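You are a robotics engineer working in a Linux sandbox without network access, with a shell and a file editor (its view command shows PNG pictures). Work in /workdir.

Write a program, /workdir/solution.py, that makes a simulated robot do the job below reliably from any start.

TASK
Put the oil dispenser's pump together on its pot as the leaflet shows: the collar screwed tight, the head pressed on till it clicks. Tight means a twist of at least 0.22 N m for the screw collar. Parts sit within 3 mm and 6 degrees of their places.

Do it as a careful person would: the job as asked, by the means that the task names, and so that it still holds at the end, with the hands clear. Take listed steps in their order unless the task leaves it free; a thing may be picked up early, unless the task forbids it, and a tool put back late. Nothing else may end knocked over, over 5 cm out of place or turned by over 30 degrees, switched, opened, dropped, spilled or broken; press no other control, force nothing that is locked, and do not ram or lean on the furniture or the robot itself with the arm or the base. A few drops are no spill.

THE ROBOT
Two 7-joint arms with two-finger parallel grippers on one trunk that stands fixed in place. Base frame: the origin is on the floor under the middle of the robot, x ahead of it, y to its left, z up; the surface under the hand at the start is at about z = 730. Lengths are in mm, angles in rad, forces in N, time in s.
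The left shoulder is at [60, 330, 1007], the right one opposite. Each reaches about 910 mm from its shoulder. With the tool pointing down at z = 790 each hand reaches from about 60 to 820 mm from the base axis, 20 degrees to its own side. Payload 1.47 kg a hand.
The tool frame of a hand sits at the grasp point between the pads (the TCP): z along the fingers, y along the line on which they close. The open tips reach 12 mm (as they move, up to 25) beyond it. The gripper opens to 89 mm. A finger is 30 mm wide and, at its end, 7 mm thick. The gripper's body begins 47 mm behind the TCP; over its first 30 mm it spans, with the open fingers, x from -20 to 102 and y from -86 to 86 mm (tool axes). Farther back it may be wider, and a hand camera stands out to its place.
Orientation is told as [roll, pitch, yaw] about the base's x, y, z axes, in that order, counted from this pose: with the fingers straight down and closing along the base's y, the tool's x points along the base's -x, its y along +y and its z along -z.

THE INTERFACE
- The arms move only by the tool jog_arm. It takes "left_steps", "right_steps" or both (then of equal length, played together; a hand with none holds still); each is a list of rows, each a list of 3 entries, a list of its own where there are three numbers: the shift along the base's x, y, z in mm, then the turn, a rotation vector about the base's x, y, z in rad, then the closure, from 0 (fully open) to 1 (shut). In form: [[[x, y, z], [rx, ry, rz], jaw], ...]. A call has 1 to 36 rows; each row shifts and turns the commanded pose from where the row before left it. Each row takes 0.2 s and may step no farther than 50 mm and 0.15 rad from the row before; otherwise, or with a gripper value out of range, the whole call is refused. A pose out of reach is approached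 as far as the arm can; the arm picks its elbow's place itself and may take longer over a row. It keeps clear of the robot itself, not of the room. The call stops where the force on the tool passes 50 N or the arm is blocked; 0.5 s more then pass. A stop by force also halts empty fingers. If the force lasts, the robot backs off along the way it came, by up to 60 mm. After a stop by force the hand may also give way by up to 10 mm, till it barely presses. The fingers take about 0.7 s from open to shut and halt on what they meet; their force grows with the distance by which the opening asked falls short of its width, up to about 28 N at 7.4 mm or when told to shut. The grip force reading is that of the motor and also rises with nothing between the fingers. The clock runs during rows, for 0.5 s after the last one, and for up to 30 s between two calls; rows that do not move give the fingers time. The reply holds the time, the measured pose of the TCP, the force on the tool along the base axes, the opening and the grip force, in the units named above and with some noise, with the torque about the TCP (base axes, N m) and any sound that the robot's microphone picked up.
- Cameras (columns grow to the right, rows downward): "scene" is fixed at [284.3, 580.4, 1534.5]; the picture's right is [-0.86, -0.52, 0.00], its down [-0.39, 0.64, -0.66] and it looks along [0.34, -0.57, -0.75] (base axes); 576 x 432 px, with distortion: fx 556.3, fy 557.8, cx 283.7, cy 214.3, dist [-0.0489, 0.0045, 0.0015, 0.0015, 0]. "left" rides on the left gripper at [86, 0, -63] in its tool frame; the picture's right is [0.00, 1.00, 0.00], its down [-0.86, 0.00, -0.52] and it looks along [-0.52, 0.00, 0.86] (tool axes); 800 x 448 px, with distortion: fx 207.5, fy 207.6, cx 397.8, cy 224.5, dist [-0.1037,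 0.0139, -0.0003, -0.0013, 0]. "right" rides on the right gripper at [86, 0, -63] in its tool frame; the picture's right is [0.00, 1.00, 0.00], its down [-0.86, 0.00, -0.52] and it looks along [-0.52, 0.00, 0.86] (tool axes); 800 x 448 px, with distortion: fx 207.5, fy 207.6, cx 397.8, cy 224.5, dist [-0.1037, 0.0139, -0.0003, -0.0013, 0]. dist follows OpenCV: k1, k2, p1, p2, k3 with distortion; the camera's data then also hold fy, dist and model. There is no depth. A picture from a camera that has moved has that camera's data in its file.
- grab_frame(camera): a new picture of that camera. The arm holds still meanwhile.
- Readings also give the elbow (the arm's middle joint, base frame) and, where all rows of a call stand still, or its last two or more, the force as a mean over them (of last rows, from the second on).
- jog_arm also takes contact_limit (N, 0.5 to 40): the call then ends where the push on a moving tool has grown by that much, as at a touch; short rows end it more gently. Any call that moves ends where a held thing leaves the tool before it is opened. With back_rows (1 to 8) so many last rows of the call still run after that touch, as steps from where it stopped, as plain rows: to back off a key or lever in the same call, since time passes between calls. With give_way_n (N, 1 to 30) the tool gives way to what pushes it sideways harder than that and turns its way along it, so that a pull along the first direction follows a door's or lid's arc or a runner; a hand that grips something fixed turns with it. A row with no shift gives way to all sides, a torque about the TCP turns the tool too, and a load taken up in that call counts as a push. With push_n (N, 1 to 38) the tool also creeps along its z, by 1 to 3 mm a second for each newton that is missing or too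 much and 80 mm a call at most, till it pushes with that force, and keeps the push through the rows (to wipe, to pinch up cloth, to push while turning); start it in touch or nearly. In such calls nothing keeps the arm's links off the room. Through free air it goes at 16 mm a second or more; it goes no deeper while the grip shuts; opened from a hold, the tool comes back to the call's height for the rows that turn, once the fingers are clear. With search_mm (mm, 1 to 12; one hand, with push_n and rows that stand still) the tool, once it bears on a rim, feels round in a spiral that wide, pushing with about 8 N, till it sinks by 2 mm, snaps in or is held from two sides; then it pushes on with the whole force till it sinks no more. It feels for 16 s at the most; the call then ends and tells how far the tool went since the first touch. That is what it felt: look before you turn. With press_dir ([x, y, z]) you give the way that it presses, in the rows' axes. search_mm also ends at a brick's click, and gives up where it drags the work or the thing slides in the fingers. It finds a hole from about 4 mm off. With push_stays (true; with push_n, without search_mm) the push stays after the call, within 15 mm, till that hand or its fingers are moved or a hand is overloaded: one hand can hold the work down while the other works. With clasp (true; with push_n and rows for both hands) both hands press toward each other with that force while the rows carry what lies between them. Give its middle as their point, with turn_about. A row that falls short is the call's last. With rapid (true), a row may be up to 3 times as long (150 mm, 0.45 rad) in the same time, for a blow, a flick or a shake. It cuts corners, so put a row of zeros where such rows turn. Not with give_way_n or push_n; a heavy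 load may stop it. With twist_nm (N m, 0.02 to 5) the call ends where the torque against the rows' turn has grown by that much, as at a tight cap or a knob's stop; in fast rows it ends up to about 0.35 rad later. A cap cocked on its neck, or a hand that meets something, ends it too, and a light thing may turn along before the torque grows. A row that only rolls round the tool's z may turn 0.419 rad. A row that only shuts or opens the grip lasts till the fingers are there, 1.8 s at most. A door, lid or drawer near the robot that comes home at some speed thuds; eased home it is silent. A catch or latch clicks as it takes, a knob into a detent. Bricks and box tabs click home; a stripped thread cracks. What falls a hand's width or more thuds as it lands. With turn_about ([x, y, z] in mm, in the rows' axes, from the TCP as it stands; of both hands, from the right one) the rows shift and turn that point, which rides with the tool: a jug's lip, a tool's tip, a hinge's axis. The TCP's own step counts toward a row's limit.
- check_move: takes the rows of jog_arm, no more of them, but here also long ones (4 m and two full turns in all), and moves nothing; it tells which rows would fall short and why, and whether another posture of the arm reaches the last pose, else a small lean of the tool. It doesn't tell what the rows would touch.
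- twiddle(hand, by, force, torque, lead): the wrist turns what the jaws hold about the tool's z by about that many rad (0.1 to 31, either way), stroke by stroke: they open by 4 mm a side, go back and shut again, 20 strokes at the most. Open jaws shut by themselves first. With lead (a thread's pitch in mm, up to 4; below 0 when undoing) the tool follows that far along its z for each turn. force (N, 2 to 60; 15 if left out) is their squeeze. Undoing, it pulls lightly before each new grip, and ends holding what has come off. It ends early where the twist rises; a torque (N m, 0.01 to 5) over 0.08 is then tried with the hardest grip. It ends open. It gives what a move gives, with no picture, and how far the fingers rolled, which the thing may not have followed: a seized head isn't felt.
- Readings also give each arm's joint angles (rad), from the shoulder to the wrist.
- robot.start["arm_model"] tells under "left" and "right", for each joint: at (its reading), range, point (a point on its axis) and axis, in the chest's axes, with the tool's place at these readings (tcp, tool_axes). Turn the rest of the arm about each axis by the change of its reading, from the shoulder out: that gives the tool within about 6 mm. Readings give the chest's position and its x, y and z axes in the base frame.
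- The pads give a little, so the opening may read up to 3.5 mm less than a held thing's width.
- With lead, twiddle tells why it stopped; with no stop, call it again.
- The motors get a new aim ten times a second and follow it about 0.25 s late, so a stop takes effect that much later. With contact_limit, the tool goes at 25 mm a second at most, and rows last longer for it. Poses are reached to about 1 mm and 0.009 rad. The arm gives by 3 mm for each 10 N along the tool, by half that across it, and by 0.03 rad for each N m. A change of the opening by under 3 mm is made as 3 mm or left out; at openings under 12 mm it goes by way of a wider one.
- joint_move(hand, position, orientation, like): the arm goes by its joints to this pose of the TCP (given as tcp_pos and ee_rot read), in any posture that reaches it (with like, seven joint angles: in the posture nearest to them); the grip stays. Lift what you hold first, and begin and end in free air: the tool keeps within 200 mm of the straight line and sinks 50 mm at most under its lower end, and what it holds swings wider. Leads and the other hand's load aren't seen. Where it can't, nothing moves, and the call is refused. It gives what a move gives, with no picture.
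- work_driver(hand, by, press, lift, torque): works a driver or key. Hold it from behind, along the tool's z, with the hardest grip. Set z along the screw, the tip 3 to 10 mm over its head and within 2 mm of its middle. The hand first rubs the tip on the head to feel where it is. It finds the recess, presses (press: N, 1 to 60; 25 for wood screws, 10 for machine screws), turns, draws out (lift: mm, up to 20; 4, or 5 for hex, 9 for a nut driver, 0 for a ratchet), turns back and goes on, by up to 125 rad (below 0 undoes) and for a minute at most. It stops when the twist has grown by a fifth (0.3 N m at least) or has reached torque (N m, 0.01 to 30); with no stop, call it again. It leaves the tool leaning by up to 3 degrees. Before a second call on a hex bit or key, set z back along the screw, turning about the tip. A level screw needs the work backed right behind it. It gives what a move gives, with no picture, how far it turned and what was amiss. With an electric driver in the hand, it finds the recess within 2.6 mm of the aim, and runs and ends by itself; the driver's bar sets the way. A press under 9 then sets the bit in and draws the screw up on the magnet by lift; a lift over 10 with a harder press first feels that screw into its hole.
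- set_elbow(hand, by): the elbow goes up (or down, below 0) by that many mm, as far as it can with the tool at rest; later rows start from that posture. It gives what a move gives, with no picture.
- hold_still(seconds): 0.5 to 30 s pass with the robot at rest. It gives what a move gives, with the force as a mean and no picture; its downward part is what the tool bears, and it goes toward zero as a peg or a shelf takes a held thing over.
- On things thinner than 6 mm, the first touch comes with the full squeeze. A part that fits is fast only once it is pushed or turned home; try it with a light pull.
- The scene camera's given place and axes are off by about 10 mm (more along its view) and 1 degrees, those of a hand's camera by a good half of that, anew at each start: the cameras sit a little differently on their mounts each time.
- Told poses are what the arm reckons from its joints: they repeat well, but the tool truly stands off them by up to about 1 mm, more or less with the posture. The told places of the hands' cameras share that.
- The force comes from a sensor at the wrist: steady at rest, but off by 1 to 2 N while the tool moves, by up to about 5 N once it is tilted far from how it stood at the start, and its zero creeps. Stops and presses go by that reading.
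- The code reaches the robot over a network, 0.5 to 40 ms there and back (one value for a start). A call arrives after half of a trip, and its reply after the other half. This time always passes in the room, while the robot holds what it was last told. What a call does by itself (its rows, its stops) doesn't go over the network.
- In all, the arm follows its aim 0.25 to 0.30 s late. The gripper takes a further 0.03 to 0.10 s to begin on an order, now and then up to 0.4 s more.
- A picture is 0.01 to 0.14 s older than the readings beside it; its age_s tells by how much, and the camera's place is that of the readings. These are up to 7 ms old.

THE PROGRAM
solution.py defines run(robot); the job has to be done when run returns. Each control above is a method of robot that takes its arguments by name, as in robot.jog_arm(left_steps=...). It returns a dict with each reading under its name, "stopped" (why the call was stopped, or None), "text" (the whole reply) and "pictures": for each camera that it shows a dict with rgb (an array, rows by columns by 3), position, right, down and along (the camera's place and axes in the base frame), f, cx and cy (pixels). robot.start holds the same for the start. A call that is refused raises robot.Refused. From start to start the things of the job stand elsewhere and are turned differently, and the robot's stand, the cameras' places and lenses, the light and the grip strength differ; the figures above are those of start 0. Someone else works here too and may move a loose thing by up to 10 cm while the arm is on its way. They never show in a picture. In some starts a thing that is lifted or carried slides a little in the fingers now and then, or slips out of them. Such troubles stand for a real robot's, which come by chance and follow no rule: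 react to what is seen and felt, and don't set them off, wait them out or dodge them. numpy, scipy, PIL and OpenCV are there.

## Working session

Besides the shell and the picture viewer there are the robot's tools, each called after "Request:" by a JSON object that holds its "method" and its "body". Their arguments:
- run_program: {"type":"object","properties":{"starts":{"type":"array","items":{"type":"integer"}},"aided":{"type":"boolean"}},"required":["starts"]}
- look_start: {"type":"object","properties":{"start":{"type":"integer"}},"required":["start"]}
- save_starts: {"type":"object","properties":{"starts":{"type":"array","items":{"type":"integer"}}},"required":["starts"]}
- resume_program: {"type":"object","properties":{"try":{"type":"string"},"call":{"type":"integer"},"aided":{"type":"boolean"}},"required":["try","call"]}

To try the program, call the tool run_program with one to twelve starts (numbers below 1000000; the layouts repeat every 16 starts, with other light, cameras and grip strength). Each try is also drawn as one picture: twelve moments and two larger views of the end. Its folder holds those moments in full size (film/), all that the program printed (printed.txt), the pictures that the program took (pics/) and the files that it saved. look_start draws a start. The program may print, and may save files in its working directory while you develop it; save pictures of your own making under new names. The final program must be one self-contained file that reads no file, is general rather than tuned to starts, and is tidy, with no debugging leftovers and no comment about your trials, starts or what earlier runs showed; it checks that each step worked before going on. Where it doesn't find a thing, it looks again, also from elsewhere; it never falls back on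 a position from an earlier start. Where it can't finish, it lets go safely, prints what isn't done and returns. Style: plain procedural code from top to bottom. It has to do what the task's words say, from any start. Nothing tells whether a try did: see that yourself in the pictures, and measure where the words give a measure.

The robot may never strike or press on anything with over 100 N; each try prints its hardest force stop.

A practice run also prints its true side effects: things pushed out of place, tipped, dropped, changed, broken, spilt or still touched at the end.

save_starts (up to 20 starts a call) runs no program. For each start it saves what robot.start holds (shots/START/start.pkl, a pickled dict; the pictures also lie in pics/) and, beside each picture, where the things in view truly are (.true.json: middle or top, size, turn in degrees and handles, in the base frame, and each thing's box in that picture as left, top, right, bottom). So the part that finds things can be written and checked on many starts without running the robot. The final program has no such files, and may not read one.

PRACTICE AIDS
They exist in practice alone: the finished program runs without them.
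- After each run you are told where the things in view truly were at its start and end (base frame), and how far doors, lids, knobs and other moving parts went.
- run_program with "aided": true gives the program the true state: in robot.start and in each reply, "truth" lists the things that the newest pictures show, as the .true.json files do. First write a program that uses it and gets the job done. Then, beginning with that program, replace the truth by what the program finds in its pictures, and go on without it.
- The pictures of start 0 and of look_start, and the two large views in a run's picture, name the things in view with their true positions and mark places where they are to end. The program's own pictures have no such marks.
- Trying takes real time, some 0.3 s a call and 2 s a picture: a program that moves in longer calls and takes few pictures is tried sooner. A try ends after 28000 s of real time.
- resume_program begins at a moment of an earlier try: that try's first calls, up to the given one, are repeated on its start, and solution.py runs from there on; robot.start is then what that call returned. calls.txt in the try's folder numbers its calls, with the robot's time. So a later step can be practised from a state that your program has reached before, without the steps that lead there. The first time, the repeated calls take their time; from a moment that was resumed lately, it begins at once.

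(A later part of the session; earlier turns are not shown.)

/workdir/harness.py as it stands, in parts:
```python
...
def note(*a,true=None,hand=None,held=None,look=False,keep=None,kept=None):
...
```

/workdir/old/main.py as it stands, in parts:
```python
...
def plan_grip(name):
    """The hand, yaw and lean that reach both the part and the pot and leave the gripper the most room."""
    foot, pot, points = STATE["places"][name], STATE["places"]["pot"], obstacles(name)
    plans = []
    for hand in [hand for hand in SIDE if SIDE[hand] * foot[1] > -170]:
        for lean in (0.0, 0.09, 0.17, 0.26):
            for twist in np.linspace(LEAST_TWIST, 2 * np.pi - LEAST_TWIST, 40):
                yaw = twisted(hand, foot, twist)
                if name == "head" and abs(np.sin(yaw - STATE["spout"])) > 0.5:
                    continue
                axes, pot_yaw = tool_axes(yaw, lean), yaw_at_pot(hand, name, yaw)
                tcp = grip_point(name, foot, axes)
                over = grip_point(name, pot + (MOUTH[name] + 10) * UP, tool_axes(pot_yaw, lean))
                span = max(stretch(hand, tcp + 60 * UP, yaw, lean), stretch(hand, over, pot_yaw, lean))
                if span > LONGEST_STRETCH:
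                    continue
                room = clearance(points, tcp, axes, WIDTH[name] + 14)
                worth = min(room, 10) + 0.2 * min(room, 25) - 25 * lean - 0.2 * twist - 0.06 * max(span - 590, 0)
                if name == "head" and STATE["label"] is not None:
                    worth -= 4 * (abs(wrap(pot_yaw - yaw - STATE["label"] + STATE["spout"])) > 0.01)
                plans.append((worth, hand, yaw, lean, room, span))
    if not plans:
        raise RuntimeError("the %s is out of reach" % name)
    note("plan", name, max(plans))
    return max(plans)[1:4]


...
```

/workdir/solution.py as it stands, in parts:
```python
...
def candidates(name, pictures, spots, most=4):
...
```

```bash
cd /workdir && sed -n 830,1200p solution.py
```

```text
    raise RuntimeError("the pot was not found")


def skyline(name, heights):
    """A height map with the pot and all parts but this one added."""
    for other in STATE["places"]:
        if other != name:
            heights = np.maximum(heights, (88 if other == "pot" else body(other)[:, 2].max() - TABLE) * footprint(other, 2))
    return np.where(apart(MAP, STATE["places"]["pot"]) < (21 if name == "seal" else 28), MOUTH[name], heights)


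def obstacles(name, centre, reach=240):
    """Points on the sides and tops of all that stands round a part."""
    heights, distance = skyline(name, STATE["heights"]), apart(MAP, centre)
    edge = (ndimage.minimum_filter(heights, 3) < heights) & (distance < reach)
    points = [(MAP + (heights - drop)[..., None] * UP)[(edge | (distance < 60 - drop)) & (heights > drop)]
              for drop in (0, 30, 60, 90)]
    return np.vstack(points + [centre - 500 * UP])


def gripper_boxes(width):
    """Gripper and wrist as boxes that reach back by HAND_LENGTH: x from, x to, half width, lowest point (tool axes)."""
    half, tip = width / 2, tip_reach(width)
    return np.array([(-15, 15, half + 10, tip), (-17, 17, half + 28, tip - 30), (-17, 17, half + 42, tip - 45),
                     (-20, 45, 50, -47), (45, 104, 25, -45), (-45, 110, 90, -75), (-45, 125, 125, -190)])


def clearance(points, tcp, axes, width):
    x, y, z = ((points - tcp) @ axes).T[..., None]
    low, high, half, tip = gripper_boxes(width).T
    gaps = np.stack([np.maximum(low - x, x - high), np.abs(y) - half, np.maximum(z - tip, -HAND_LENGTH - z)])
    return (np.linalg.norm(np.maximum(gaps, 0), axis=0) + np.minimum(gaps.max(0), 0)).min()


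def look_from(hand, name, point, yaw, height):
    """A picture from over point, from this height over the table or as much higher as the hand needs."""
    point = np.array([min(point[0], 720), np.clip(point[1], -470, 400), TABLE + height])
    yaw, points = nearest_yaw(hand, point, yaw), obstacles(name, point)
    while point[2] < CRUISE and clearance(points, point, tool_axes(yaw, 0), reading(hand, "opening")) < 20:
        point[2] += 10
    travel(hand, point, yaw)
    return snap(hand)


def all_round(hand, spot, away):
    """Six places and yaws from which the camera faces spot, beginning near the wrist's present twist."""
    twists = np.linspace(0.6, 5.7, 6)[::1 if reading(hand, "joint angles")[6] < 0 else -1]
    return [(spot - away * unit(yaw), yaw) for yaw in twisted(hand, spot, twists)]


def orbit(name, spot):
    """Pictures of a spot from all round and from straight above."""
    hand = hand_for(spot)
    use(hand)
    set_jaws(hand, FULL_OPEN)
    views = all_round(hand, spot, 50)
    views.append((spot + CAMERA_PLACE[0] * unit(views[-1][1]), views[-1][1]))
    return [look_from(hand, name, *view, max(HEIGHT[name], 50) + 45) for view in views]


def map_closely(name, views):
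    """Cut the height map round a part down to what close views leave of it."""
    close = np.minimum(STATE["heights"], ndimage.maximum_filter(height_map(views), 3))
    STATE["heights"] = np.where(apart(MAP, STATE["places"][name]) < 130, close, STATE["heights"])


def likely_spots(name, pictures):
    """Where a missing part may be, the likeliest spot first."""
    upright = [spot for spot, score in standing(name, pictures) if score > 0.35]
    spots, kept = upright[:1] + blobs(name, pictures, STATE["first"][0]) + upright[1:], []
    if STATE["left at"] is not None:
        spots.append(at_height(STATE["left at"], TABLE + HEIGHT[name] / 2))
    for spot in spots:
        taken = under(ndimage.minimum_filter(STATE["first"][1], 5), spot[None])[0] > 30
        beyond = apart(spot, shoulder(hand_for(spot))) > 850
        if not taken and not beyond and all(apart(spot, other) > 25 + HEIGHT[name] / 3 for other in kept):
            kept.append(spot)
    return kept


def locate(name):
    """Look for a part that has been moved, set down or dropped, however it lies; false if it is nowhere or on its seat."""
    STATE["places"].pop(name, None)
    pictures = survey("left") + survey("right")
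    map_parts(STATE["loose"][1:], pictures)
    STATE["heights"], sure, poses = height_map(pictures), {"ball": 0.42, "spring": 0.38}.get(name, 0.56), []
    pot = STATE["places"]["pot"]
    ground = 27 * (STATE["heights"] == 27) + 88 * footprint("pot", 0) + 60 * (apart(MAP, pot) < 28) * (name not in GREY)
    for spot in likely_spots(name, pictures):
        views = orbit(name, spot)
        foot, score = best_near(name, views, at_height(spot, TABLE + STAND.get(name, 0)), 20)
        if name in ("barrel", "ball", "spring", "plunger") and score > 0.6:
            poses.append((1.0, *standing_pose(name, views, foot), views))
        else:
            poses.append((*find_pose(name, views, spot, skyline(name, STATE["first"][1]), ground), views))
        if poses[-1][0] > sure:
            break
    score, foot, turn, views = max(poses, key=lambda pose: pose[0], default=(0, None, None, None))
    if score < 0.7 * sure or apart(foot, pot) < 6 and turn[2, 2] > 0.96:
        return False
    if name == "ball":
        foot, turn = foot + 8 * (turn[:, 2] - UP), np.eye(3)
    if name == "spring" and turn[2, 2] < 0:
        foot, turn = foot + HEIGHT[name] * turn[:, 2], turn * (1, -1, -1)
    STATE["places"][name], STATE["turns"][name] = foot, turn
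    STATE["heights"] = height_map(pictures)
    map_closely(name, views)
    if name == "plunger" and STATE["heights"][footprint(name, 0)].max() < 20 and is_upright(name):
        STATE["places"][name][2] = TABLE
    return True


def is_upright(name):
    return STATE["turns"][name][2, 2] > 0.975 and STATE["places"][name][2] < TABLE + STAND.get(name, 0) + 8


def measure(name, pictures, foot):
    """The place of an upright part that is expected near foot; the newest picture has to show it there."""
    fits = [fit_outline(SHAPES[name], pictures, start, freedom=(5, 5, 0.3, 0, 0), reaches=(4, 2.5, 2))
            for start in (foot, best_near(name, pictures, foot, 7)[0])]
    foot = max(fits, key=lambda fit: fit[2])[0]
    if best_near(name, pictures[-1:], foot, 2)[1] < 0.25:
        raise RuntimeError("the %s is not where it was" % name)
    return foot


# ---------------------------------------------------------------- picking up and setting down

NO_PLAN = (-np.inf, -np.inf)


def grip_point(name, foot, axes):
    """Where the TCP holds an upright part: the fingers' lowest corners stay over the table and the barrel's flange."""
    slant = abs(axes[2, 0])
    rise = max(GRIP[name], (GRIP[name] if name in ("barrel", "ball") else 2) + 15 * slant)
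    point = foot + rise * UP - tip_reach(WIDTH[name]) * axes[:, 2]
    return point + (7 * np.sign(axes[2, 0]) * axes[:, 0] if name == "ball" and slant > 0.05 else 0)


def head_turn():
    """How far the head has to be turned from where it stands for its spout to be over the label."""
    spout = STATE["turns"]["head"][:, 0]
    return None if STATE["label"] is None else STATE["label"] - np.arctan2(spout[1], spout[0])


def yaw_at_pot(hand, name, picked_yaw):
    pot = STATE["places"]["pot"]
    if name == "head" and head_turn() is not None:
        return nearest_yaw(hand, pot, picked_yaw + head_turn())
    return twisted(hand, pot, LEAST_TWIST + 0.1)


def hands_at(point):
    return [hand for hand in SIDE if SIDE[hand] * point[1] > -170]


def plan_grip(name):
    """The roomiest grip from which the hand reaches both an upright part and the pot: room, hand, yaw and lean."""
    foot, pot, plans = STATE["places"][name], STATE["places"]["pot"], []
    points, twists = obstacles(name, foot), np.linspace(LEAST_TWIST, 2 * np.pi - LEAST_TWIST, 40)
    for hand, lean, twist in product(hands_at(foot), (0.0, 0.09, 0.17, 0.26), twists):
        yaw = twisted(hand, foot, twist)
        axes, pot_yaw = tool_axes(yaw, lean), yaw_at_pot(hand, name, yaw)
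        tcp = grip_point(name, foot, axes)
        over = grip_point(name, pot + (MOUTH[name] + 10) * UP, tool_axes(pot_yaw, lean))
        span = max(stretch(hand, tcp + 60 * UP, yaw, lean), stretch(hand, over, pot_yaw, lean))
        if span > LONGEST_STRETCH or name == "head" and abs(axes[:, 1] @ STATE["turns"][name][:, 0]) > 0.5:
            continue
        room = clearance(points, tcp, axes, WIDTH[name] + 14)
        worth = min(room, 10) + 0.2 * min(room, 25) - 25 * lean - 0.2 * twist - 0.06 * max(span - 590, 0)
        if name == "head" and head_turn() is not None:
            worth -= 4 * (abs(wrap(pot_yaw - yaw - head_turn())) > 0.01)
        plans.append((worth, room, hand, yaw, lean))
    return max(plans, default=NO_PLAN)[1:]


def direct_grip(name):
    """Hand, yaw and lean for taking a part straight to the pot; None if it has to be set down elsewhere first."""
    if not is_upright(name):
        return None
    room, *grip = plan_grip(name)
    if grip and room < 5:
        map_closely(name, orbit(name, STATE["places"][name]))
        room, *grip = plan_grip(name)
    return grip if room > 0 else None


def settle(hand, offset, target):
    """Bring the point at this offset in the tool's axes to target, going by the measured pose."""
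    for _ in range(3):
        tcp, axes = tool_frame(hand)
        gap = target - tcp - axes @ offset
        if np.linalg.norm(gap * (1, 1, 0.5)) < 0.4:
            break
        shift(hand, gap)


def holds(hand):
    return -4.5 < reading(hand, "opening") - STATE["width"] < 3.5


def grasp(hand, name, point, way_in, width):
    """Go the last way to point, close on the part there and learn how it looks in the hand."""
    settle(hand, np.zeros(3), point - way_in)
    if not shift(hand, way_in, step=3, contact_limit=4) and reading(hand, "tcp_pos")[2] > point[2] + 2:
        shift(hand, -way_in / 2)
        raise RuntimeError("something is in the way to the %s" % name)
    settle(hand, np.zeros(3), point)
    set_jaws(hand, 0)
    STATE["width"] = width
    if not holds(hand):
        set_jaws(hand, width + 14)
        raise RuntimeError("the fingers missed the %s" % name)
    tcp, axes = tool_frame(hand)
    along = STATE["turns"][name][:, 2] @ axes
    STATE["held"], STATE["slant"] = (STATE["places"][name] - tcp) @ axes * (1, 0, 1), np.arctan2(-along[0], -along[2])
    STATE["skin"] = (body(name) - STATE["places"][name]) @ axes @ tool_axes(0, STATE["slant"]).T
    STATE["marks"] = learn_marks(name, snap(hand))
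    shift(hand, 50 * UP, step=10)


def pick_up(name, hand, yaw, lean):
    """Measure an upright part from both sides and from ever nearer, and take it."""
    axes, foot = tool_axes(yaw, lean), STATE["places"][name]
    foot = at_height(foot, STATE["level"][hand] + STAND.get(name, 0) * (foot[2] > TABLE + 3))
    use(hand)
    pictures = [look_from(hand, name, foot + aside * axes[:, 1], yaw, 160) for aside in (-70, 70)]
    set_jaws(hand, WIDTH[name] + 14)
    travel(hand, at_height(grip_point(name, foot, axes), CRUISE), yaw, lean)
    clear = HEIGHT[name] - GRIP[name] + 14
    for rise in (clear + 45, clear, None):
        pictures.append(snap(hand))
        foot = STATE["places"][name] = measure(name, pictures, foot)
        point = grip_point(name, foot, axes)
        if rise and not move(hand, point + rise * UP, yaw, lean, step=20, contact_limit=8):
            raise RuntimeError("something is in the way to the %s" % name)
    STATE["turns"][name] = Rotation.from_rotvec(UP * (spout_angle(pictures, foot) if name == "head" else 0)).as_matrix()
    grasp(hand, name, point, -clear * UP, WIDTH[name])


def resting_lean(name, slant):
    """The lean that sets a held part down upright or, failing that, on its side; and what that leaves to do."""
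    leans = np.linspace(-1.25, 0.45, 171)
    tilt = np.abs(wrap(slant - leans))
    tilt = np.minimum(tilt, np.pi - tilt) if name == "spring" else tilt
    cost = tilt + (name != "seal") * 3 * np.abs(np.sin(2 * tilt))
    return leans[np.argmin(cost)], cost.min()


def lowest(points, lean):
    """How far under the TCP the lowest of these points in the tool's axes lies."""
    return -(points @ tool_axes(0, lean)[2]).min()


def gripper_corners(width):
    boxes = gripper_boxes(width)
    return np.array([(x, 0, box[3]) for box in boxes for x in box[:2]])


def open_space(name):
    """For each cell of the map, the distance to the nearest thing but this part or to the map's border."""
    return 4 * ndimage.distance_transform_edt(np.pad(skyline(name, STATE["heights"])[1:-1, 1:-1] == 0, 1))


def promise(hand, tcp, yaw, lean, room):
    """What a pose of the hand is worth for its room, its reach and for not having been tried."""
    span = stretch(hand, tcp + 60 * UP, yaw, lean)
    if span > LONGEST_STRETCH or abs(wrap(nearest_yaw(hand, tcp, yaw) - yaw)) > 0.01:
        return -np.inf
    tried = sum(np.linalg.norm(tcp - point) < 8 for point in STATE["tried"])
    return 3 * min(room, 2) + 0.4 * min(room, 8) - 40 * (room < 0) - 15 * tried - 2 * abs(lean) - 0.03 * max(span - 560, 0)


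def plan_rescue(name):
    """The best grip across a part in any pose, preferring one from which it can be set down upright or nearer to that."""
    foot, along, own, plans = STATE["places"][name], STATE["turns"][name][:, 2], body(name), []
    points, trunk = obstacles(name, own.mean(0)), apart(skin(name)[0], UP) < RADIUS[name]
    yaws = np.arctan2(along[1], along[0]) + np.linspace(0, 2 * np.pi, 24, endpoint=False)
    for hand, yaw, lean in product(hands_at(foot), yaws, (-0.3, 0.0, 0.2, 0.35, 0.45, 0.55)):
        axes = tool_axes(yaw, lean)
        if abs(axes[:, 1] @ along) > 0.12:
            continue
        rest, undone = resting_lean(name, np.arctan2(-along @ axes[:, 0], -along @ axes[:, 2]))
        for radius, low, high in [solid for solid in SOLIDS[name] if solid[2] - solid[1] > 3]:
            tip, corners, line = tip_reach(2 * radius), gripper_corners(2 * radius), np.arange(low, high + 0.1)
            for station, across, deep in product(line[::max(2, len(line) // 10)], (-10, 0, 10), (2, 5, 9)):
                tcp = foot + station * along - axes @ (across, 0, tip - deep)
                if tcp[2] - lowest(corners, lean) < STATE["level"][hand] + 1.5:
                    continue
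                x, _, z = ((foot + line[:, None] * along - tcp) @ axes).T
                local = (own - tcp) @ axes
                outside = own[(np.abs(local[:, 1] - (foot - tcp) @ axes[:, 1]) > radius + 0.5) | (local[:, 2] < -25)]
                room = clearance(np.vstack([points, outside]), tcp, axes, 2 * radius + 14) - 0.7 * (len(outside) > 0)
                contact = np.sum((np.abs(x) < 14.5) & (z < tip - 1) & (z > tip - 25))
                fall = max(lowest(corners, rest) + 3, lowest(local, rest)) - lowest(local[trunk], rest)
                lever = np.linalg.norm(own.mean(0) - foot - station * along)
                worth = 3 * min(contact, 6) + 0.4 * min(contact, 20) - 20 * undone - 0.3 * fall - 0.05 * lever
                plans.append((worth + promise(hand, tcp, yaw, lean, room), room, hand, tcp, yaw, lean, 2 * radius))
    return max(plans, key=lambda plan: plan[0], default=NO_PLAN)


def plan_push(name):
    """The stroke of the shut fingers that best pushes a part out into the open."""
    own, space, plans = body(name), open_space(name), []
    middle, points = own.mean(0), obstacles(name, own.mean(0))
    for heading, aside, quarter in product(np.linspace(0, 2 * np.pi, 24, endpoint=False), range(-48, 49, 8), range(4)):
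        way, across, (wide, thick) = unit(heading), unit(heading + np.pi / 2), (15, 7) if quarter % 2 else (7, 15)
        lane = own[np.abs((own - middle) @ across - aside) < wide - 2] - middle
        if len(lane) < 15:
            continue
        start, yaw = middle + aside * across + ((lane @ way).min() - thick - 7) * way, heading + quarter * np.pi / 2
        gain = np.mean([min(under(space, own + far * way).min(), 50) for far in (12, 25, 55)]) - 0.1 * abs(aside)
        for hand, lean in product(hands_at(middle), (-0.3, 0.0, 0.35)):
            axes = tool_axes(yaw, lean)
            tcp = at_height(start - tip_reach(0) * axes[:, 2], STATE["level"][hand] + 3 + lowest(gripper_corners(0), lean))
            room = min([clearance(own, tcp, axes, 0)] + [clearance(points, tcp + far * way, axes, 0) for far in (0, 30, 60)])
            plans.append((gain + promise(hand, tcp, yaw, lean, room), room, hand, tcp, yaw, lean, 65 * way))
    return max(plans, key=lambda plan: plan[0], default=NO_PLAN)


def approach(hand, name, point, yaw, lean, width):
    """Bring the hand over a part, its fingers pointing at point; gives the way that is left."""
    yaw = nearest_yaw(hand, point, yaw)
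    way_in = (body(name)[:, 2].max() + 45 - point[2]) * tool_axes(yaw, lean)[:, 2] / np.cos(lean)
    STATE["tried"].append(point)
    use(hand)
    travel(hand, at_height(point - way_in, CRUISE), yaw, lean)
    set_jaws(hand, width)
    if not move(hand, point - way_in, yaw, lean, step=20, contact_limit=8):
        raise RuntimeError("something is in the way to the %s" % name)
    return way_in


def rescue(name):
    """Take hold of a part however it lies or, where the fingers have no room for that, push it into the open."""
    grip = plan_rescue(name)
    push = plan_push(name) if grip[1] < 0 else NO_PLAN
    if max(grip[0], push[0]) == -np.inf:
        raise RuntimeError("the %s is out of reach" % name)
    if push[0] > grip[0]:
        hand, point, yaw, lean, stroke = push[2:]
        way_in = approach(hand, name, point, yaw, lean, 0)
        settle(hand, np.zeros(3), point - way_in)
        shift(hand, way_in, step=3, contact_limit=4)
        shift(hand, stroke, step=3, contact_limit=5)
        shift(hand, -way_in - stroke / 10, step=10)
    else:
        hand, point, yaw, lean, width = grip[2:]
        grasp(hand, name, point, approach(hand, name, point, yaw, lean, width + 14), width)


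def follow_slide(name, picture):
    """Keep track of a part that slides in the fingers; false if it no longer sits well enough to be put in."""
    if name == "ball":
        return True
    held, slant = STATE["held"], STATE["slant"]
    arm = max((tip_reach(STATE["width"]) * UP - held) @ tool_axes(0, slant)[2] + 6, 10)
    seen, STATE["held"], STATE["slant"] = track_marks(picture, arm)
    play = 1.5 if name in ("seal", "head") else (2.5, 2.5, np.inf)
    return seen > 0.11 and abs(STATE["slant"] - slant) < 0.06 and np.all(np.abs(STATE["held"] - held) < play)


def free_spot(hand, name, lean, below):
    """Where and at what yaw to set the part down, so that the wrist keeps off all things and within the map's sides."""
    room, plans = open_space(name), []
    spots = (np.abs(MAP[..., 0] - 510) < 130) & (np.abs(SIDE[hand] * MAP[..., 1] - 120) < 240) & (room > min(room.max(), 40))
    parked = at_height(PARKING * (1, -SIDE[hand], 1), TABLE) + 100 * unit(np.linspace(0, 2 * np.pi, 30))
    walls = [line + height * UP for line in (MAP[::3, 0], MAP[::3, -1], parked) for height in range(0, 240, 40)]
    points = np.vstack([obstacles(name, shoulder(hand), np.inf)[::2]] + walls)
    for (spot, space), twist in product(list(zip(MAP[spots], room[spots]))[::37], (1.3, 1.55, 1.8, 4.5, 4.75, 5.0)):
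        yaw = twisted(hand, spot, twist)
```

```bash
cd /workdir && sed -n 1200,1560p solution.py
```

```text
        yaw = twisted(hand, spot, twist)
        axes = tool_axes(yaw, lean)
        tcp = at_height(spot - axes @ STATE["held"], STATE["level"][hand] + below)
        if stretch(hand, at_height(tcp, CRUISE), yaw, lean) < LONGEST_STRETCH - 20:
            gap = clearance(points, tcp, axes, FULL_OPEN)
            worth = min(space, 95) + 2 * min(gap, 30) + 6 * min(gap - 10, 0) - 0.02 * abs(spot[0] - 520)
            plans.append((worth, nearest_yaw(hand, tcp, yaw), *tcp))
    return max(plans)[1], np.array(max(plans)[2:])


def put_aside(name):
    """Set down what is still held, on a free part of the table and as upright as the wrist allows."""
    hand = STATE["hand"]
    if STATE["held"] is None:
        return
    STATE["left at"] = held_foot(hand)
    try:
        point, yaw, lean = tool_pose(hand)
        if holds(hand):
            travel(hand, at_height(point, 1000), yaw, lean)
        if not holds(hand):
            return
        follow_slide(name, snap(hand))
        lean = resting_lean(name, STATE["slant"])[0]
        local = STATE["held"] + STATE["skin"] @ tool_axes(0, STATE["slant"])
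        yaw, point = free_spot(hand, name, lean, max(lowest(local, lean) + 1, lowest(gripper_corners(STATE["width"]), lean)))
        travel(hand, at_height(point, 1000), yaw, 0.0)
        travel(hand, point + 22 * UP, yaw, lean, 1000)
        shift(hand, -36 * UP, step=1.5, contact_limit=4)
        STATE["left at"] = held_foot(hand)
        shift(hand, 0.7 * UP)
        for width in (STATE["width"] + 6, STATE["width"] + 30):
            set_jaws(hand, width)
        STATE["held"] = None
        shift(hand, -55 * tool_axes(yaw, lean)[:, 2], step=10)
    finally:
        if not holds(hand):
            STATE["held"] = None


# ---------------------------------------------------------------- putting in

PECKS = sorted(product(0.9 * np.arange(-3, 4), 0.8 * np.arange(-2, 3), [0]), key=lambda at: np.hypot(at[0], 1.4 * at[1]))[:17]


def held_foot(hand):
    tcp, axes = tool_frame(hand)
    return tcp + axes @ STATE["held"]


def depth(hand):
    """The height of the held part's foot over the table."""
    return held_foot(hand)[2] - STATE["level"][hand]


def lower(hand, height, step=1.0, limit=3.5):
    """Lower the held part's foot to this height over the table; false if it meets something on the way."""
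    free = shift(hand, (height - depth(hand)) * UP, step=step, contact_limit=limit)
    if not holds(hand):
        raise RuntimeError("the %s slipped out" % STATE["loose"][0])
    return free


def peck(hand, aim, offset, start, end):
    settle(hand, STATE["held"], at_height(aim + tool_frame(hand)[1] @ offset, STATE["level"][hand] + start))
    lower(hand, end)
    return depth(hand)


def feel_in(hand, aim, start, inside, end):
    """Try round aim, from the height start down, till the foot is past the height inside; it stops at end."""
    for offset in PECKS:
        reached = peck(hand, aim, offset, start, end)
        if reached < inside:
            return
        start = min(start, reached + 2)
        shift(hand, (start - reached) * UP)
    raise RuntimeError("the %s does not go in" % STATE["loose"][0])


def feel_seat(hand, aim, mouth):
    """For a part that sinks in only a little: try round aim for the spot where it goes deeper than on the rim."""
    depths = []
    for offset in PECKS:
        depths.append(peck(hand, aim, offset, mouth + 3, mouth - 9))
        if depths[-1] < mouth - 8:
            raise RuntimeError("the %s meets nothing" % STATE["loose"][0])
        if depths[-1] < max(max(depths) - 1.1, mouth - 1.0) or len(depths) == 7 and max(depths) < mouth:
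            return
        shift(hand, 2.5 * UP)
    raise RuntimeError("the %s does not go on" % STATE["loose"][0])


def find_pot(hand, pictures):
    """Measure the pot; false if it is no longer near where it was, and then its new place is looked for."""
    pot = at_height(STATE["places"]["pot"], STATE["level"][hand])
    pot = fit_outline(SHAPES["lid"], pictures, pot, freedom=(20, 20, 0.3, 0, 0), reaches=(12, 8, 5, 3, 2))[0]
    each = [support_in(SHAPES["lid"], picture, pot) for picture in pictures]
    if min(each) < 0.35:
        pot = find("pot", pictures[-1:])
    if pot is not None:
        STATE["places"]["pot"] = pot
    return min(each) >= 0.35


def find_mouth(hand, name, yaw, lean):
    """Carry the part over the pot, see how it sits in the hand and measure the axis that it has to go down."""
    axes = tool_axes(yaw, lean)
    for wide in (45, 45, 90, 45):
        pot = at_height(STATE["places"]["pot"], STATE["level"][hand])
        over = pot + (MOUTH[name] + 22) * UP - axes @ STATE["held"]
        pictures = []
        for aside in (-wide, wide, 0):
            if not holds(hand):
                raise RuntimeError("the %s slipped out" % name)
            point = over + aside * axes[:, 1] - abs(aside) / 3 * unit(bearing(hand, pot))
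            travel(hand, point, nearest_yaw(hand, point, yaw), lean, over[2] if pictures else max(CRUISE, over[2]))
            pictures.append(snap(hand))
        if find_pot(hand, pictures):
            break
    else:
        raise RuntimeError("the pot was not found")
    if not follow_slide(name, pictures[-1]):
        raise RuntimeError("the %s has slid in the fingers" % name)
    pot = STATE["places"]["pot"]
    if name in ("ball", "spring", "plunger"):
        return fit_outline(SHAPES["barrel"], pictures[:2], pot + SEAT["barrel"] * UP, freedom=(0.5, 0.5, 0.5, 0, 0))[0]
    if name in ("collar", "head"):
        return fit_outline(SHAPES["nib"], pictures[:2], pot + SEAT["plunger"] * UP, freedom=(1.5, 1.5, 0.5, 0, 0))[0]
    return pot


def let_go(hand, name):
    set_jaws(hand, WIDTH[name] + 10)
    jog(hand, [STILL] * 2)
    STATE["held"] = None
    shift(hand, max(TABLE + TOP[name] + 45 - reading(hand, "tcp_pos")[2], 25) * UP, step=10)


def press_head(hand):
    rest = reading(hand, "contact_force")[2]
    while not STATE["snapped"] and depth(hand) > SEAT["head"] - 8:
        push = reading(hand, "contact_force")[2] - rest
        if push > 38 or not jog(hand, [(-(3 if push < 25 else 1.5) * UP, np.zeros(3)), STILL, STILL]):
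            break


def put_in(hand, name):
    _, yaw, lean = tool_pose(hand)
    aim, mouth = find_mouth(hand, name, yaw_at_pot(hand, name, yaw), lean), MOUTH[name]
    STATE["snapped"] = False
    if name in ("seal", "head"):
        feel_seat(hand, aim, mouth)
    if name == "barrel":
        feel_in(hand, aim, mouth + 9, 88, 84)
        for limit in (6, 10, 14, 18):
            if depth(hand) > SEAT[name] + 12:
                lower(hand, SEAT[name] + 8, step=2.5, limit=limit)
    if name == "ball":
        feel_in(hand, aim, mouth + 5, mouth + 0.5, mouth - 1)
    if name in ("spring", "plunger"):
        feel_in(hand, aim, mouth + 9, mouth - 10, mouth - 13)
        deepest = mouth + 3 - STATE["held"][2] + tip_reach(WIDTH[name])
        lower(hand, deepest if name == "spring" else SEAT[name] + 9, step=2, limit=6)
    if name in ("barrel", "plunger"):
        lower(hand, SEAT[name] - 9)
    if name == "collar":
        settle(hand, STATE["held"], at_height(aim, STATE["level"][hand] + mouth + 10))
        lower(hand, 146, step=3)
        feel_in(hand, aim, max(depth(hand) + 1, 143), 122, 118)
        feel_in(hand, STATE["places"]["pot"], 118, 109.5, 102)
        jog(hand, [STILL] * 6, push_n=6)
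    if name == "head":
        press_head(hand)
    if depth(hand) > {"barrel": 27, "spring": 110, "plunger": 106}.get(name, np.inf):
        raise RuntimeError("the %s jams" % name)
    STATE["left at"] = held_foot(hand)
    let_go(hand, name)


# ---------------------------------------------------------------- finishing and checking

SUPPORT = {"seal": 0.45, "barrel": 0.17, "plunger": 0.17, "collar": 0.4, "head": 0.25}


def inspect(hand, name, fully=False):
    """Measure the pot and the part that was last put on it; gives the part's foot and the views."""
    height = TABLE + TOP[name] + 45
    for _ in range(4):
        pot, pictures = STATE["places"]["pot"], []
        yaw = twisted(hand, pot, LEAST_TWIST + 0.1)
        both_sides = [(pot + aside * unit(yaw + np.pi / 2), yaw) for aside in (50, -50)]
        for point, yaw in all_round(hand, pot, 80) if fully else both_sides:
            travel(hand, at_height(point, height), nearest_yaw(hand, point, yaw), 0, height)
            pictures.append(snap(hand))
        if find_pot(hand, pictures):
            break
    pot = STATE["places"]["pot"]
    foot, _, support = fit_outline(SHAPES["nib" if name == "plunger" else name], pictures, pot + SEAT[name] * UP,
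                                   freedom=(2, 2, 8, 0.03, 0.03), reaches=(14, 10, 6, 4, 2.5, 2))
    if support < SUPPORT[name] or apart(foot, pot) > 3 or foot[2] < pot[2] + SEAT[name] - 6:
        raise RuntimeError("the %s is not in its place" % name)
    return foot, pictures


def is_home(name, foot):
    return foot[2] < STATE["places"]["pot"][2] + SEAT[name] + 2.5


def press_down(hand, name, foot):
    """Press on the top of a part with the tips of both fingers."""
    width = max(WIDTH[name] - 15.4, 0)
    set_jaws(hand, width)
    home = STATE["places"]["pot"] + (SEAT[name] + HEIGHT[name] + tip_reach(width)) * UP
    over = home + (foot[2] - STATE["places"]["pot"][2] - SEAT[name] + 4) * UP
    travel(hand, over, tool_pose(hand)[1], height=over[2] + 15)
    settle(hand, np.zeros(3), over)
    for force in (20, 38):
        shift(hand, -24 * UP, step=1, contact_limit=force)
        if reading(hand, "tcp_pos")[2] < home[2] + 0.8:
            break
    shift(hand, 25 * UP, step=10)


def take_on_pot(hand, name, foot, yaw):
    """Close an upright hand round a part that sits on the pot; gives the twist that the wrist read before."""
    set_jaws(hand, WIDTH[name] + 14)
    point = grip_point(name, foot, tool_axes(yaw, 0))
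    travel(hand, at_height(point, TABLE + TOP[name] + 45), yaw, height=900)
    if not move(hand, point + 30 * UP, yaw, step=20, contact_limit=8) or not shift(hand, -30 * UP, step=3, contact_limit=5):
        raise RuntimeError("something is in the way to the %s" % name)
    settle(hand, np.zeros(3), point)
    rest = reading(hand, "ft_torque")[2]
    set_jaws(hand, 0)
    STATE["width"] = WIDTH[name]
    if not holds(hand):
        let_go(hand, name)
        raise RuntimeError("the fingers missed the %s" % name)
    return rest


def run_down_collar(hand, angle, back_first):
    if back_first:
        STATE["reply"] = STATE["robot"].twiddle(hand=hand, by=-3.0, force=20, lead=-PITCH)
        set_jaws(hand, 0)
    jog(hand, [STILL] * 6, push_n=6)
    for _ in range(3):
        STATE["reply"] = STATE["robot"].twiddle(hand=hand, by=angle / 3, force=20, lead=PITCH, torque=0.15)
        if "twist at the wrist rose" in STATE["reply"]["text"]:
            break


def tighten_collar(hand, rest):
    """Turn in ever smaller steps, pressing down so that the pot doesn't turn along; gives the twist reached."""
    jog(hand, [STILL] * 5, push_n=24)
    twists, angle = [0.0], 0.0
    while max(twists) < 0.36 and angle < 3.6 and np.sum(np.array(twists) > 0.2) < 16:
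        step = 0.07 if max(twists) < 0.14 else 0.02
        if not jog(hand, [(np.zeros(3), -step * UP)] + [STILL] * 3, push_n=24):
            break
        twists.append(reading(hand, "ft_torque")[2] - rest)
        angle += step
    return max(twists)


def screw_collar(hand):
    """Run the collar down to shortly before its stop, then tighten it."""
    before = np.inf
    for _ in range(6):
        foot, pot = inspect(hand, "collar")[0], STATE["places"]["pot"]
        to_go = 2 * np.pi / PITCH * (foot[2] - pot[2] - SEAT["collar"])
        rest = take_on_pot(hand, "collar", at_height(pot, foot[2]), twisted(hand, pot, np.pi + 1.5 * SIDE[hand]))
        tight = to_go < 4.5 and tighten_collar(hand, rest) > 0.29
        if to_go >= 4.5:
            run_down_collar(hand, float(min(to_go - 1.5, 17.2)), to_go > before - 1.5)
        let_go(hand, "collar")
        if tight:
            return
        before = to_go
    raise RuntimeError("the collar does not get tight")


def turn_head(hand, foot, spout, turn):
    """Turn the head on the plunger, from the one of two grips along its spout that leaves the wrist more play."""
    yaw = min([nearest_yaw(hand, foot, spout + half) for half in (0, np.pi)],
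              key=lambda yaw: abs(yaw + turn / 2 - twisted(hand, foot, np.pi)))
    take_on_pot(hand, "head", at_height(STATE["places"]["pot"], foot[2]), yaw)
    count = int(abs(turn) / 0.08) + 1
    jog(hand, [(np.zeros(3), turn / count * UP)] * count + [STILL] * 2, twist_nm=0.3)
    let_go(hand, "head")


def finish(name):
    """Bring a part that has been put in home and check that it is; the plunger's height tells of ball and spring."""
    if name in ("ball", "spring"):
        if STATE["left at"] is None or apart(STATE["left at"], STATE["places"]["pot"]) > 7:
            raise RuntimeError("the %s was not found" % name)
        return
    hand = hand_for(STATE["places"]["pot"]) if name in ("seal", "collar", "head") else STATE["hand"]
    use(hand)
    if name == "collar":
        screw_collar(hand)
    for _ in range(5):
        foot, pictures = inspect(hand, name, name in ("collar", "head"))
        if name in ("collar", "head"):
            STATE["label"] = label_angle(pictures)
        if name == "collar" and not is_home(name, foot):
            break
        if not is_home(name, foot) or name == "head" and not STATE["snapped"]:
            press_down(hand, name, foot)
            STATE["snapped"] = True
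            continue
        if name != "head":
            return
        if STATE["label"] is not None:
            spout = spout_angle(pictures, foot)
            if abs(wrap(STATE["label"] - spout)) < 0.05:
                return
            turn_head(hand, foot, spout, wrap(STATE["label"] - spout))
    raise RuntimeError("the %s does not get home" % name)


def fit_part(name):
    STATE["left at"], STATE["tried"] = None, []
    for attempt in range(16):
        try:
            put_aside(name)
            if attempt == 0 and name in STATE["places"] or locate(name):
                grip = direct_grip(name)
                if grip is None:
                    rescue(name)
                    continue
                pick_up(name, *grip)
                put_in(grip[0], name)
                del STATE["places"][name]
            return finish(name)
        except (RuntimeError, STATE["robot"].Refused) as trouble:
            print("Looking again: %s." % trouble)
    raise RuntimeError("the %s could not be put in" % name)


def run(robot):
    STATE.update(robot=robot, reply=robot.start, closure={hand: 0.0 for hand in SIDE}, held=None, places={}, turns={},
                 level={}, gaps={hand: [] for hand in SIDE}, mount={hand: np.zeros(6) for hand in SIDE},
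                 wood={hand: np.full(3, 100.0) for hand in SIDE}, loose=list(ORDER), label=None, snapped=False, hand="right")
    try:
        get_to_know_table()
        while STATE["loose"]:
            fit_part(STATE["loose"][0])
            del STATE["loose"][0]
        print("The pump is together.")
    except (RuntimeError, robot.Refused) as trouble:
        print("Not done: %s. Still to be put in: %s." % (trouble, ", ".join(STATE["loose"])))
    try:
        if STATE["loose"]:
            put_aside(STATE["loose"][0])
        for hand in SIDE:
            park(hand)
    except (RuntimeError, robot.Refused) as trouble:
        print("The hands are not clear: %s." % trouble)
```

```bash
cd /workdir && grep -n -B3 -A4 "found = candidates(name, pictures, spots, 2)" main.py; grep -n -B3 -A3 "return max(plans)\[1\]" main.py
```

```text
78-    spots = table_grid(6 if name == "pot" else 3).reshape(-1, 3) + (TABLE + STAND.get(name, 0)) * UP
79-    if name != "pot":
80-        spots = spots[apart(spots, STATE["places"]["pot"]) > RADIUS["pot"]]
81:    found = candidates(name, pictures, spots, 2)
82-    note("find", name, found)
83-    return found
84-
85-
538-            plans.append((worth, nearest_yaw(hand, tcp, yaw), *tcp))
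539-            note("+", gap, space, twist, keep=plans)
540-    note("spot", max(plans), len(plans), kept=max(plans))
541:    return max(plans)[1], np.array(max(plans)[2:])
542-
543-
544-def put_aside(name):
```

```bash
cd /workdir && python - <<'E'
s=open('main.py').read()
s=s.replace('''    found = candidates(name, pictures, spots, 2)
    note("find", name, found)
    return found
''','''    return candidates(name, pictures, spots, 2)
''')
s=s.replace('''    note("spot", max(plans), len(plans), kept=max(plans))
''','''    if not plans:
        raise RuntimeError("there is no room to set the %s down" % name)
    note("spot", max(plans), len(plans), kept=max(plans))
''')
open('main.py','w').write(s)
E
python build.py && python -c "import solution; print('ok')" && cp solution.py old/solution_v3.py && grep -n "note(" solution.py | head
```

```text
1561 lines; longest 128 0 over 130
ok
```

Request:
{"method": "run_program", "body": {"starts": [123,124,125,126,127,128], "aided": false}}

```text
start 123: the program ran to its end; ended at 753 s after 488 calls; force stops 0; side effects: none; picture: runs/038_start123/film.png
truly, at the start (base frame, mm): dispenser pot middle [597.0, 100.0, 784.0], turned 2.0 degrees; neck seal middle [525.0, -181.0, 736.0], turned 40.0 degrees; pump barrel middle [468.0, 102.0, 785.0], turned -127.0 degrees; valve ball middle [546.0, -125.0, 737.0], turned -72.0 degrees; pump spring middle [404.0, 27.0, 755.0], turned 22.0 degrees; pump plunger middle [570.0, 284.0, 773.0], turned -53.0 degrees; screw collar middle [609.0, -68.0, 748.0], turned 88.0 degrees; pump head middle [463.0, -103.0, 743.0], turned -95.0 degrees; drying block middle [570.0, 284.0, 743.0], turned -53.0 degrees; strainer cover middle [606.0, -280.0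, 777.0], turned 90.0 degrees; ball rest middle [496.0, -30.0, 734.0], turned 90.0 degrees; new mesh middle [536.0, -330.0, 761.0], turned 90.0 degrees; thumb nut middle [486.0, -390.0, 738.0], turned 90.0 degrees; clogged mesh middle [686.0, -280.0, 761.0], turned 90.0 degrees; mesh retainer middle [656.0, -370.0, 737.0], turned 90.0 degrees
truly, at the end (base frame, mm): dispenser pot middle [597.0, 101.0, 784.0], turned 2.0 degrees; pump plunger middle [597.0, 101.0, 863.0], turned -162.0 degrees; screw collar middle [597.0, 101.0, 844.0], turned 28.0 degrees; pump head middle [598.0, 74.0, 903.0], turned 2.0 degrees; thumb nut middle [486.0, -390.0, 738.0], turned 90.0 degrees; new mesh middle [536.0, -330.0, 761.0], turned 90.0 degrees; strainer cover middle [606.0, -280.0, 777.0], turned 90.0 degrees; drying block middle [570.0, 284.0, 743.0], turned -53.0 degrees; small coconut oil bottle middle [406.0, 687.0, 788.0], turned -110.0 degrees; small coconut oil bottle middle [486.0, 687.0, 788.0], turned -90.0 degrees
The pump is together.

start 124: the program ran to its end; ended at 1312 s after 834 calls; force stops 0; side effects: none; picture: runs/038_start124/film.png
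truly, at the start (base frame, mm): dispenser pot middle [552.0, -6.0, 784.0], turned -93.0 degrees; neck seal middle [402.0, -54.0, 736.0], turned -36.0 degrees; pump barrel middle [410.0, 111.0, 785.0], turned -100.0 degrees; valve ball middle [737.0, -22.0, 737.0], turned 50.0 degrees; pump spring middle [665.0, 6.0, 755.0], turned -122.0 degrees; pump plunger middle [616.0, 121.0, 773.0], turned -84.0 degrees; screw collar middle [513.0, -244.0, 748.0], turned -1.0 degrees; pump head middle [708.0, -189.0, 743.0], turned -27.0 degrees; ball rest middle [496.0, -130.0, 734.0], turned 90.0 degrees; drying block middle [616.0, 121.0, 743.0], turned -84.0 degrees; strainer cover middle [606.0, -380.0, 777.0], turned 90.0 degrees; new mesh middle [536.0, -430.0, 761.0], turned 90.0 degrees; clogged mesh middle [686.0, -380.0, 761.0], turned 90.0 degrees
truly, at the end (base frame, mm): dispenser pot middle [552.0, -5.0, 784.0], turned -93.0 degrees; neck seal middle [552.0, -5.0, 836.0], turned -48.0 degrees; pump barrel middle [552.0, -5.0, 802.0], turned -98.0 degrees; pump plunger middle [552.0, -5.0, 863.0], turned -146.0 degrees; screw collar middle [552.0, -5.0, 844.0], turned 9.0 degrees; pump head middle [525.0, -4.0, 903.0], turned -92.0 degrees; new mesh middle [536.0, -430.0, 761.0], turned 90.0 degrees; thumb nut middle [486.0, -490.0, 738.0], turned 90.0 degrees; strainer cover middle [606.0, -380.0, 777.0], turned 90.0 degrees; small coconut oil bottle middle [566.0, 587.0, 788.0], turned -70.0 degrees; ball rest middle [496.0, -130.0, 734.0], turned 90.0 degrees
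Looking again: the fingers missed the ball.
Looking again: the fingers missed the ball.
The pump is together.

start 125: the program ran to its end; ended at 973 s after 613 calls; force stops 0; side effects: none; picture: runs/038_start125/film.png
truly, at the start (base frame, mm): dispenser pot middle [485.0, -45.0, 784.0], turned -80.0 degrees; neck seal middle [424.0, -202.0, 736.0], turned -63.0 degrees; pump barrel middle [648.0, 161.0, 785.0], turned 5.0 degrees; valve ball middle [574.0, -290.0, 737.0], turned 108.0 degrees; pump spring middle [682.0, 41.0, 755.0], turned 168.0 degrees; pump plunger middle [636.0, 90.0, 773.0], turned -90.0 degrees; screw collar middle [664.0, -200.0, 748.0], turned -163.0 degrees; pump head middle [715.0, -58.0, 743.0], turned 40.0 degrees; ball rest middle [546.0, -180.0, 734.0], turned 90.0 degrees; drying block middle [636.0, 90.0, 743.0], turned -90.0 degrees
truly, at the end (base frame, mm): dispenser pot middle [485.0, -45.0, 784.0], turned -80.0 degrees; neck seal middle [486.0, -45.0, 836.0], turned -99.0 degrees; pump barrel middle [485.0, -45.0, 802.0], turned -15.0 degrees; pump plunger middle [485.0, -45.0, 863.0], turned -101.0 degrees; screw collar middle [485.0, -45.0, 844.0], turned -17.0 degrees; pump head middle [458.0, -50.0, 904.0], turned -81.0 degrees; small coconut oil bottle middle [456.0, 537.0, 788.0], turned -110.0 degrees; small coconut oil bottle middle [536.0, 537.0, 788.0], turned -90.0 degrees; new mesh middle [586.0, -480.0, 761.0], turned 90.0 degrees; thumb nut middle [536.0, -540.0, 738.0], turned 90.0 degrees; strainer cover middle [656.0, -430.0, 777.0], turned 90.0 degrees; small coconut oil bottle middle [616.0, 537.0, 788.0], turned -70.0 degrees; ball rest middle [546.0, -180.0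, 734.0], turned 90.0 degrees; green price rail middle [556.0, 608.0, 756.0], turned 0.0 degrees; sign board middle [556.0, 650.0, 769.0], turned 0.0 degrees
Looking again: the seal is not where it was.
The pump is together.

start 126: the program ran to its end; ended at 916 s after 620 calls; force stops 0; side effects: none; picture: runs/038_start126/film.png
truly, at the start (base frame, mm): dispenser pot middle [554.0, 94.0, 784.0], turned -89.0 degrees; neck seal middle [678.0, 77.0, 736.0], turned -129.0 degrees; pump barrel middle [616.0, 348.0, 785.0], turned -78.0 degrees; valve ball middle [448.0, 156.0, 737.0], turned -147.0 degrees; pump spring middle [392.0, 212.0, 755.0], turned 94.0 degrees; pump plunger middle [621.0, 225.0, 773.0], turned -92.0 degrees; screw collar middle [380.0, 53.0, 748.0], turned 6.0 degrees; pump head middle [627.0, -45.0, 743.0], turned 49.0 degrees; drying block middle [621.0, 225.0, 743.0], turned -92.0 degrees; ball rest middle [496.0, -30.0, 734.0], turned 90.0 degrees; strainer cover middle [606.0, -280.0, 777.0], turned 90.0 degrees; small coconut oil bottle middle [406.0, 687.0, 788.0], turned -110.0 degrees; small coconut oil bottle middle [486.0, 687.0, 788.0], turned -90.0 degrees
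truly, at the end (base frame, mm): dispenser pot middle [554.0, 93.0, 784.0], turned -89.0 degrees; pump plunger middle [554.0, 94.0, 863.0], turned 112.0 degrees; screw collar middle [554.0, 93.0, 844.0], turned 20.0 degrees; pump head middle [527.0, 94.0, 903.0], turned -89.0 degrees; thumb nut middle [486.0, -390.0, 738.0], turned 90.0 degrees; new mesh middle [536.0, -330.0, 761.0], turned 90.0 degrees; strainer cover middle [606.0, -280.0, 777.0], turned 90.0 degrees; small coconut oil bottle middle [406.0, 687.0, 788.0], turned -110.0 degrees; small coconut oil bottle middle [486.0, 687.0, 788.0], turned -90.0 degrees
Looking again: the head has slid in the fingers.
The pump is together.

start 127: the program ran to its end; ended at 958 s after 620 calls; force stops 0; side effects: none; picture: runs/038_start127/film.png
truly, at the start (base frame, mm): dispenser pot middle [590.0, 57.0, 784.0], turned -98.0 degrees; neck seal middle [571.0, -203.0, 736.0], turned -20.0 degrees; pump barrel middle [410.0, 188.0, 785.0], turned 63.0 degrees; valve ball middle [457.0, -178.0, 737.0], turned 82.0 degrees; pump spring middle [694.0, 134.0, 755.0], turned 16.0 degrees; pump plunger middle [601.0, 202.0, 773.0], turned -94.0 degrees; screw collar middle [408.0, -112.0, 748.0], turned 76.0 degrees; pump head middle [449.0, 55.0, 743.0], turned 111.0 degrees; drying block middle [601.0, 202.0, 743.0], turned -94.0 degrees; ball rest middle [496.0, -80.0, 734.0], turned 90.0 degrees; strainer cover middle [606.0, -330.0, 777.0], turned 90.0 degrees; new mesh middle [536.0, -380.0, 761.0], turned 90.0 degrees; small coconut oil bottle middle [486.0, 637.0, 788.0], turned -90.0 degrees; small coconut oil bottle middle [406.0, 637.0, 788.0], turned -110.0 degrees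; small coconut oil bottle middle [566.0, 637.0, 788.0], turned -70.0 degrees
truly, at the end (base frame, mm): dispenser pot middle [590.0, 57.0, 784.0], turned -98.0 degrees; pump plunger middle [590.0, 57.0, 863.0], turned 154.0 degrees; screw collar middle [590.0, 57.0, 844.0], turned 98.0 degrees; pump head middle [563.0, 61.0, 903.0], turned -98.0 degrees; thumb nut middle [486.0, -440.0, 738.0], turned 90.0 degrees; new mesh middle [536.0, -380.0, 761.0], turned 90.0 degrees; strainer cover middle [606.0, -330.0, 777.0], turned 90.0 degrees; drying block middle [601.0, 202.0, 743.0], turned -94.0 degrees
Looking again: the seal has slid in the fingers.
The pump is together.

start 128: the program ran to its end; ended at 908 s after 594 calls; force stops 0; side effects: none; picture: runs/038_start128/film.png
truly, at the start (base frame, mm): dispenser pot middle [560.0, 92.0, 784.0], turned -96.0 degrees; neck seal middle [414.0, 129.0, 736.0], turned -118.0 degrees; pump barrel middle [700.0, 90.0, 785.0], turned 73.0 degrees; valve ball middle [709.0, -4.0, 737.0], turned 124.0 degrees; pump spring middle [392.0, 13.0, 755.0], turned 52.0 degrees; pump plunger middle [589.0, 270.0, 773.0], turned -104.0 degrees; screw collar middle [598.0, -47.0, 748.0], turned -77.0 degrees; pump head middle [453.0, -125.0, 743.0], turned 19.0 degrees; strainer cover middle [606.0, -280.0, 777.0], turned 90.0 degrees; ball rest middle [496.0, -30.0, 734.0], turned 90.0 degrees; new mesh middle [536.0, -330.0, 761.0], turned 90.0 degrees; thumb nut middle [486.0, -390.0, 738.0], turned 90.0 degrees; drying block middle [589.0, 270.0, 743.0], turned -104.0 degrees; clogged mesh middle [686.0, -280.0, 761.0], turned 90.0 degrees; mesh retainer middle [656.0, -370.0, 737.0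], turned 90.0 degrees
truly, at the end (base frame, mm): dispenser pot middle [560.0, 92.0, 784.0], turned -96.0 degrees; pump plunger middle [560.0, 92.0, 863.0], turned 140.0 degrees; screw collar middle [560.0, 92.0, 844.0], turned -143.0 degrees; pump head middle [533.0, 95.0, 904.0], turned -97.0 degrees; thumb nut middle [486.0, -390.0, 738.0], turned 90.0 degrees; new mesh middle [536.0, -330.0, 761.0], turned 90.0 degrees; strainer cover middle [606.0, -280.0, 777.0], turned 90.0 degrees; drying block middle [589.0, 270.0, 743.0], turned -104.0 degrees
Looking again: the seal is not where it was.
The pump is together.
```

```bash
cd /workdir; cat col.sh; ls runs/038_start124 | head; tail -5 runs/038_start124/calls.txt | cut -c1-400; grep -n "push_n" runs/038_start124/calls.txt | tail -3 | cut -c1-600
```

```text
for d in "$@"; do grep -q "twiddle" $d/log.txt && echo "$(basename $d) rolled $(grep -o "fingers rolled: [-0-9.]*" $d/log.txt | awk '{s+=$3} END{print s}') $(grep -c "wrist rose" $d/log.txt) | $(grep -E "inspect collar" $d/log.txt | sed -E 's/.*collar \[ *[-0-9.]+ +[-0-9.]+ +([0-9.]+) *\].*/\1/' | tr '\n' ' ') | $(grep -E "tighten" $d/log.txt | awk '{printf "%s ", substr($3,length($3)-2); a=$4} END{print "angle",a}')"; done
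calls.txt
film
film.png
pics
printed.txt
solution.py
830 1301.6 s jog_arm
831 1305.6 s jog_arm
832 1306.5 s set_elbow
833 1310.1 s jog_arm
834 1311.5 s set_elbow
```

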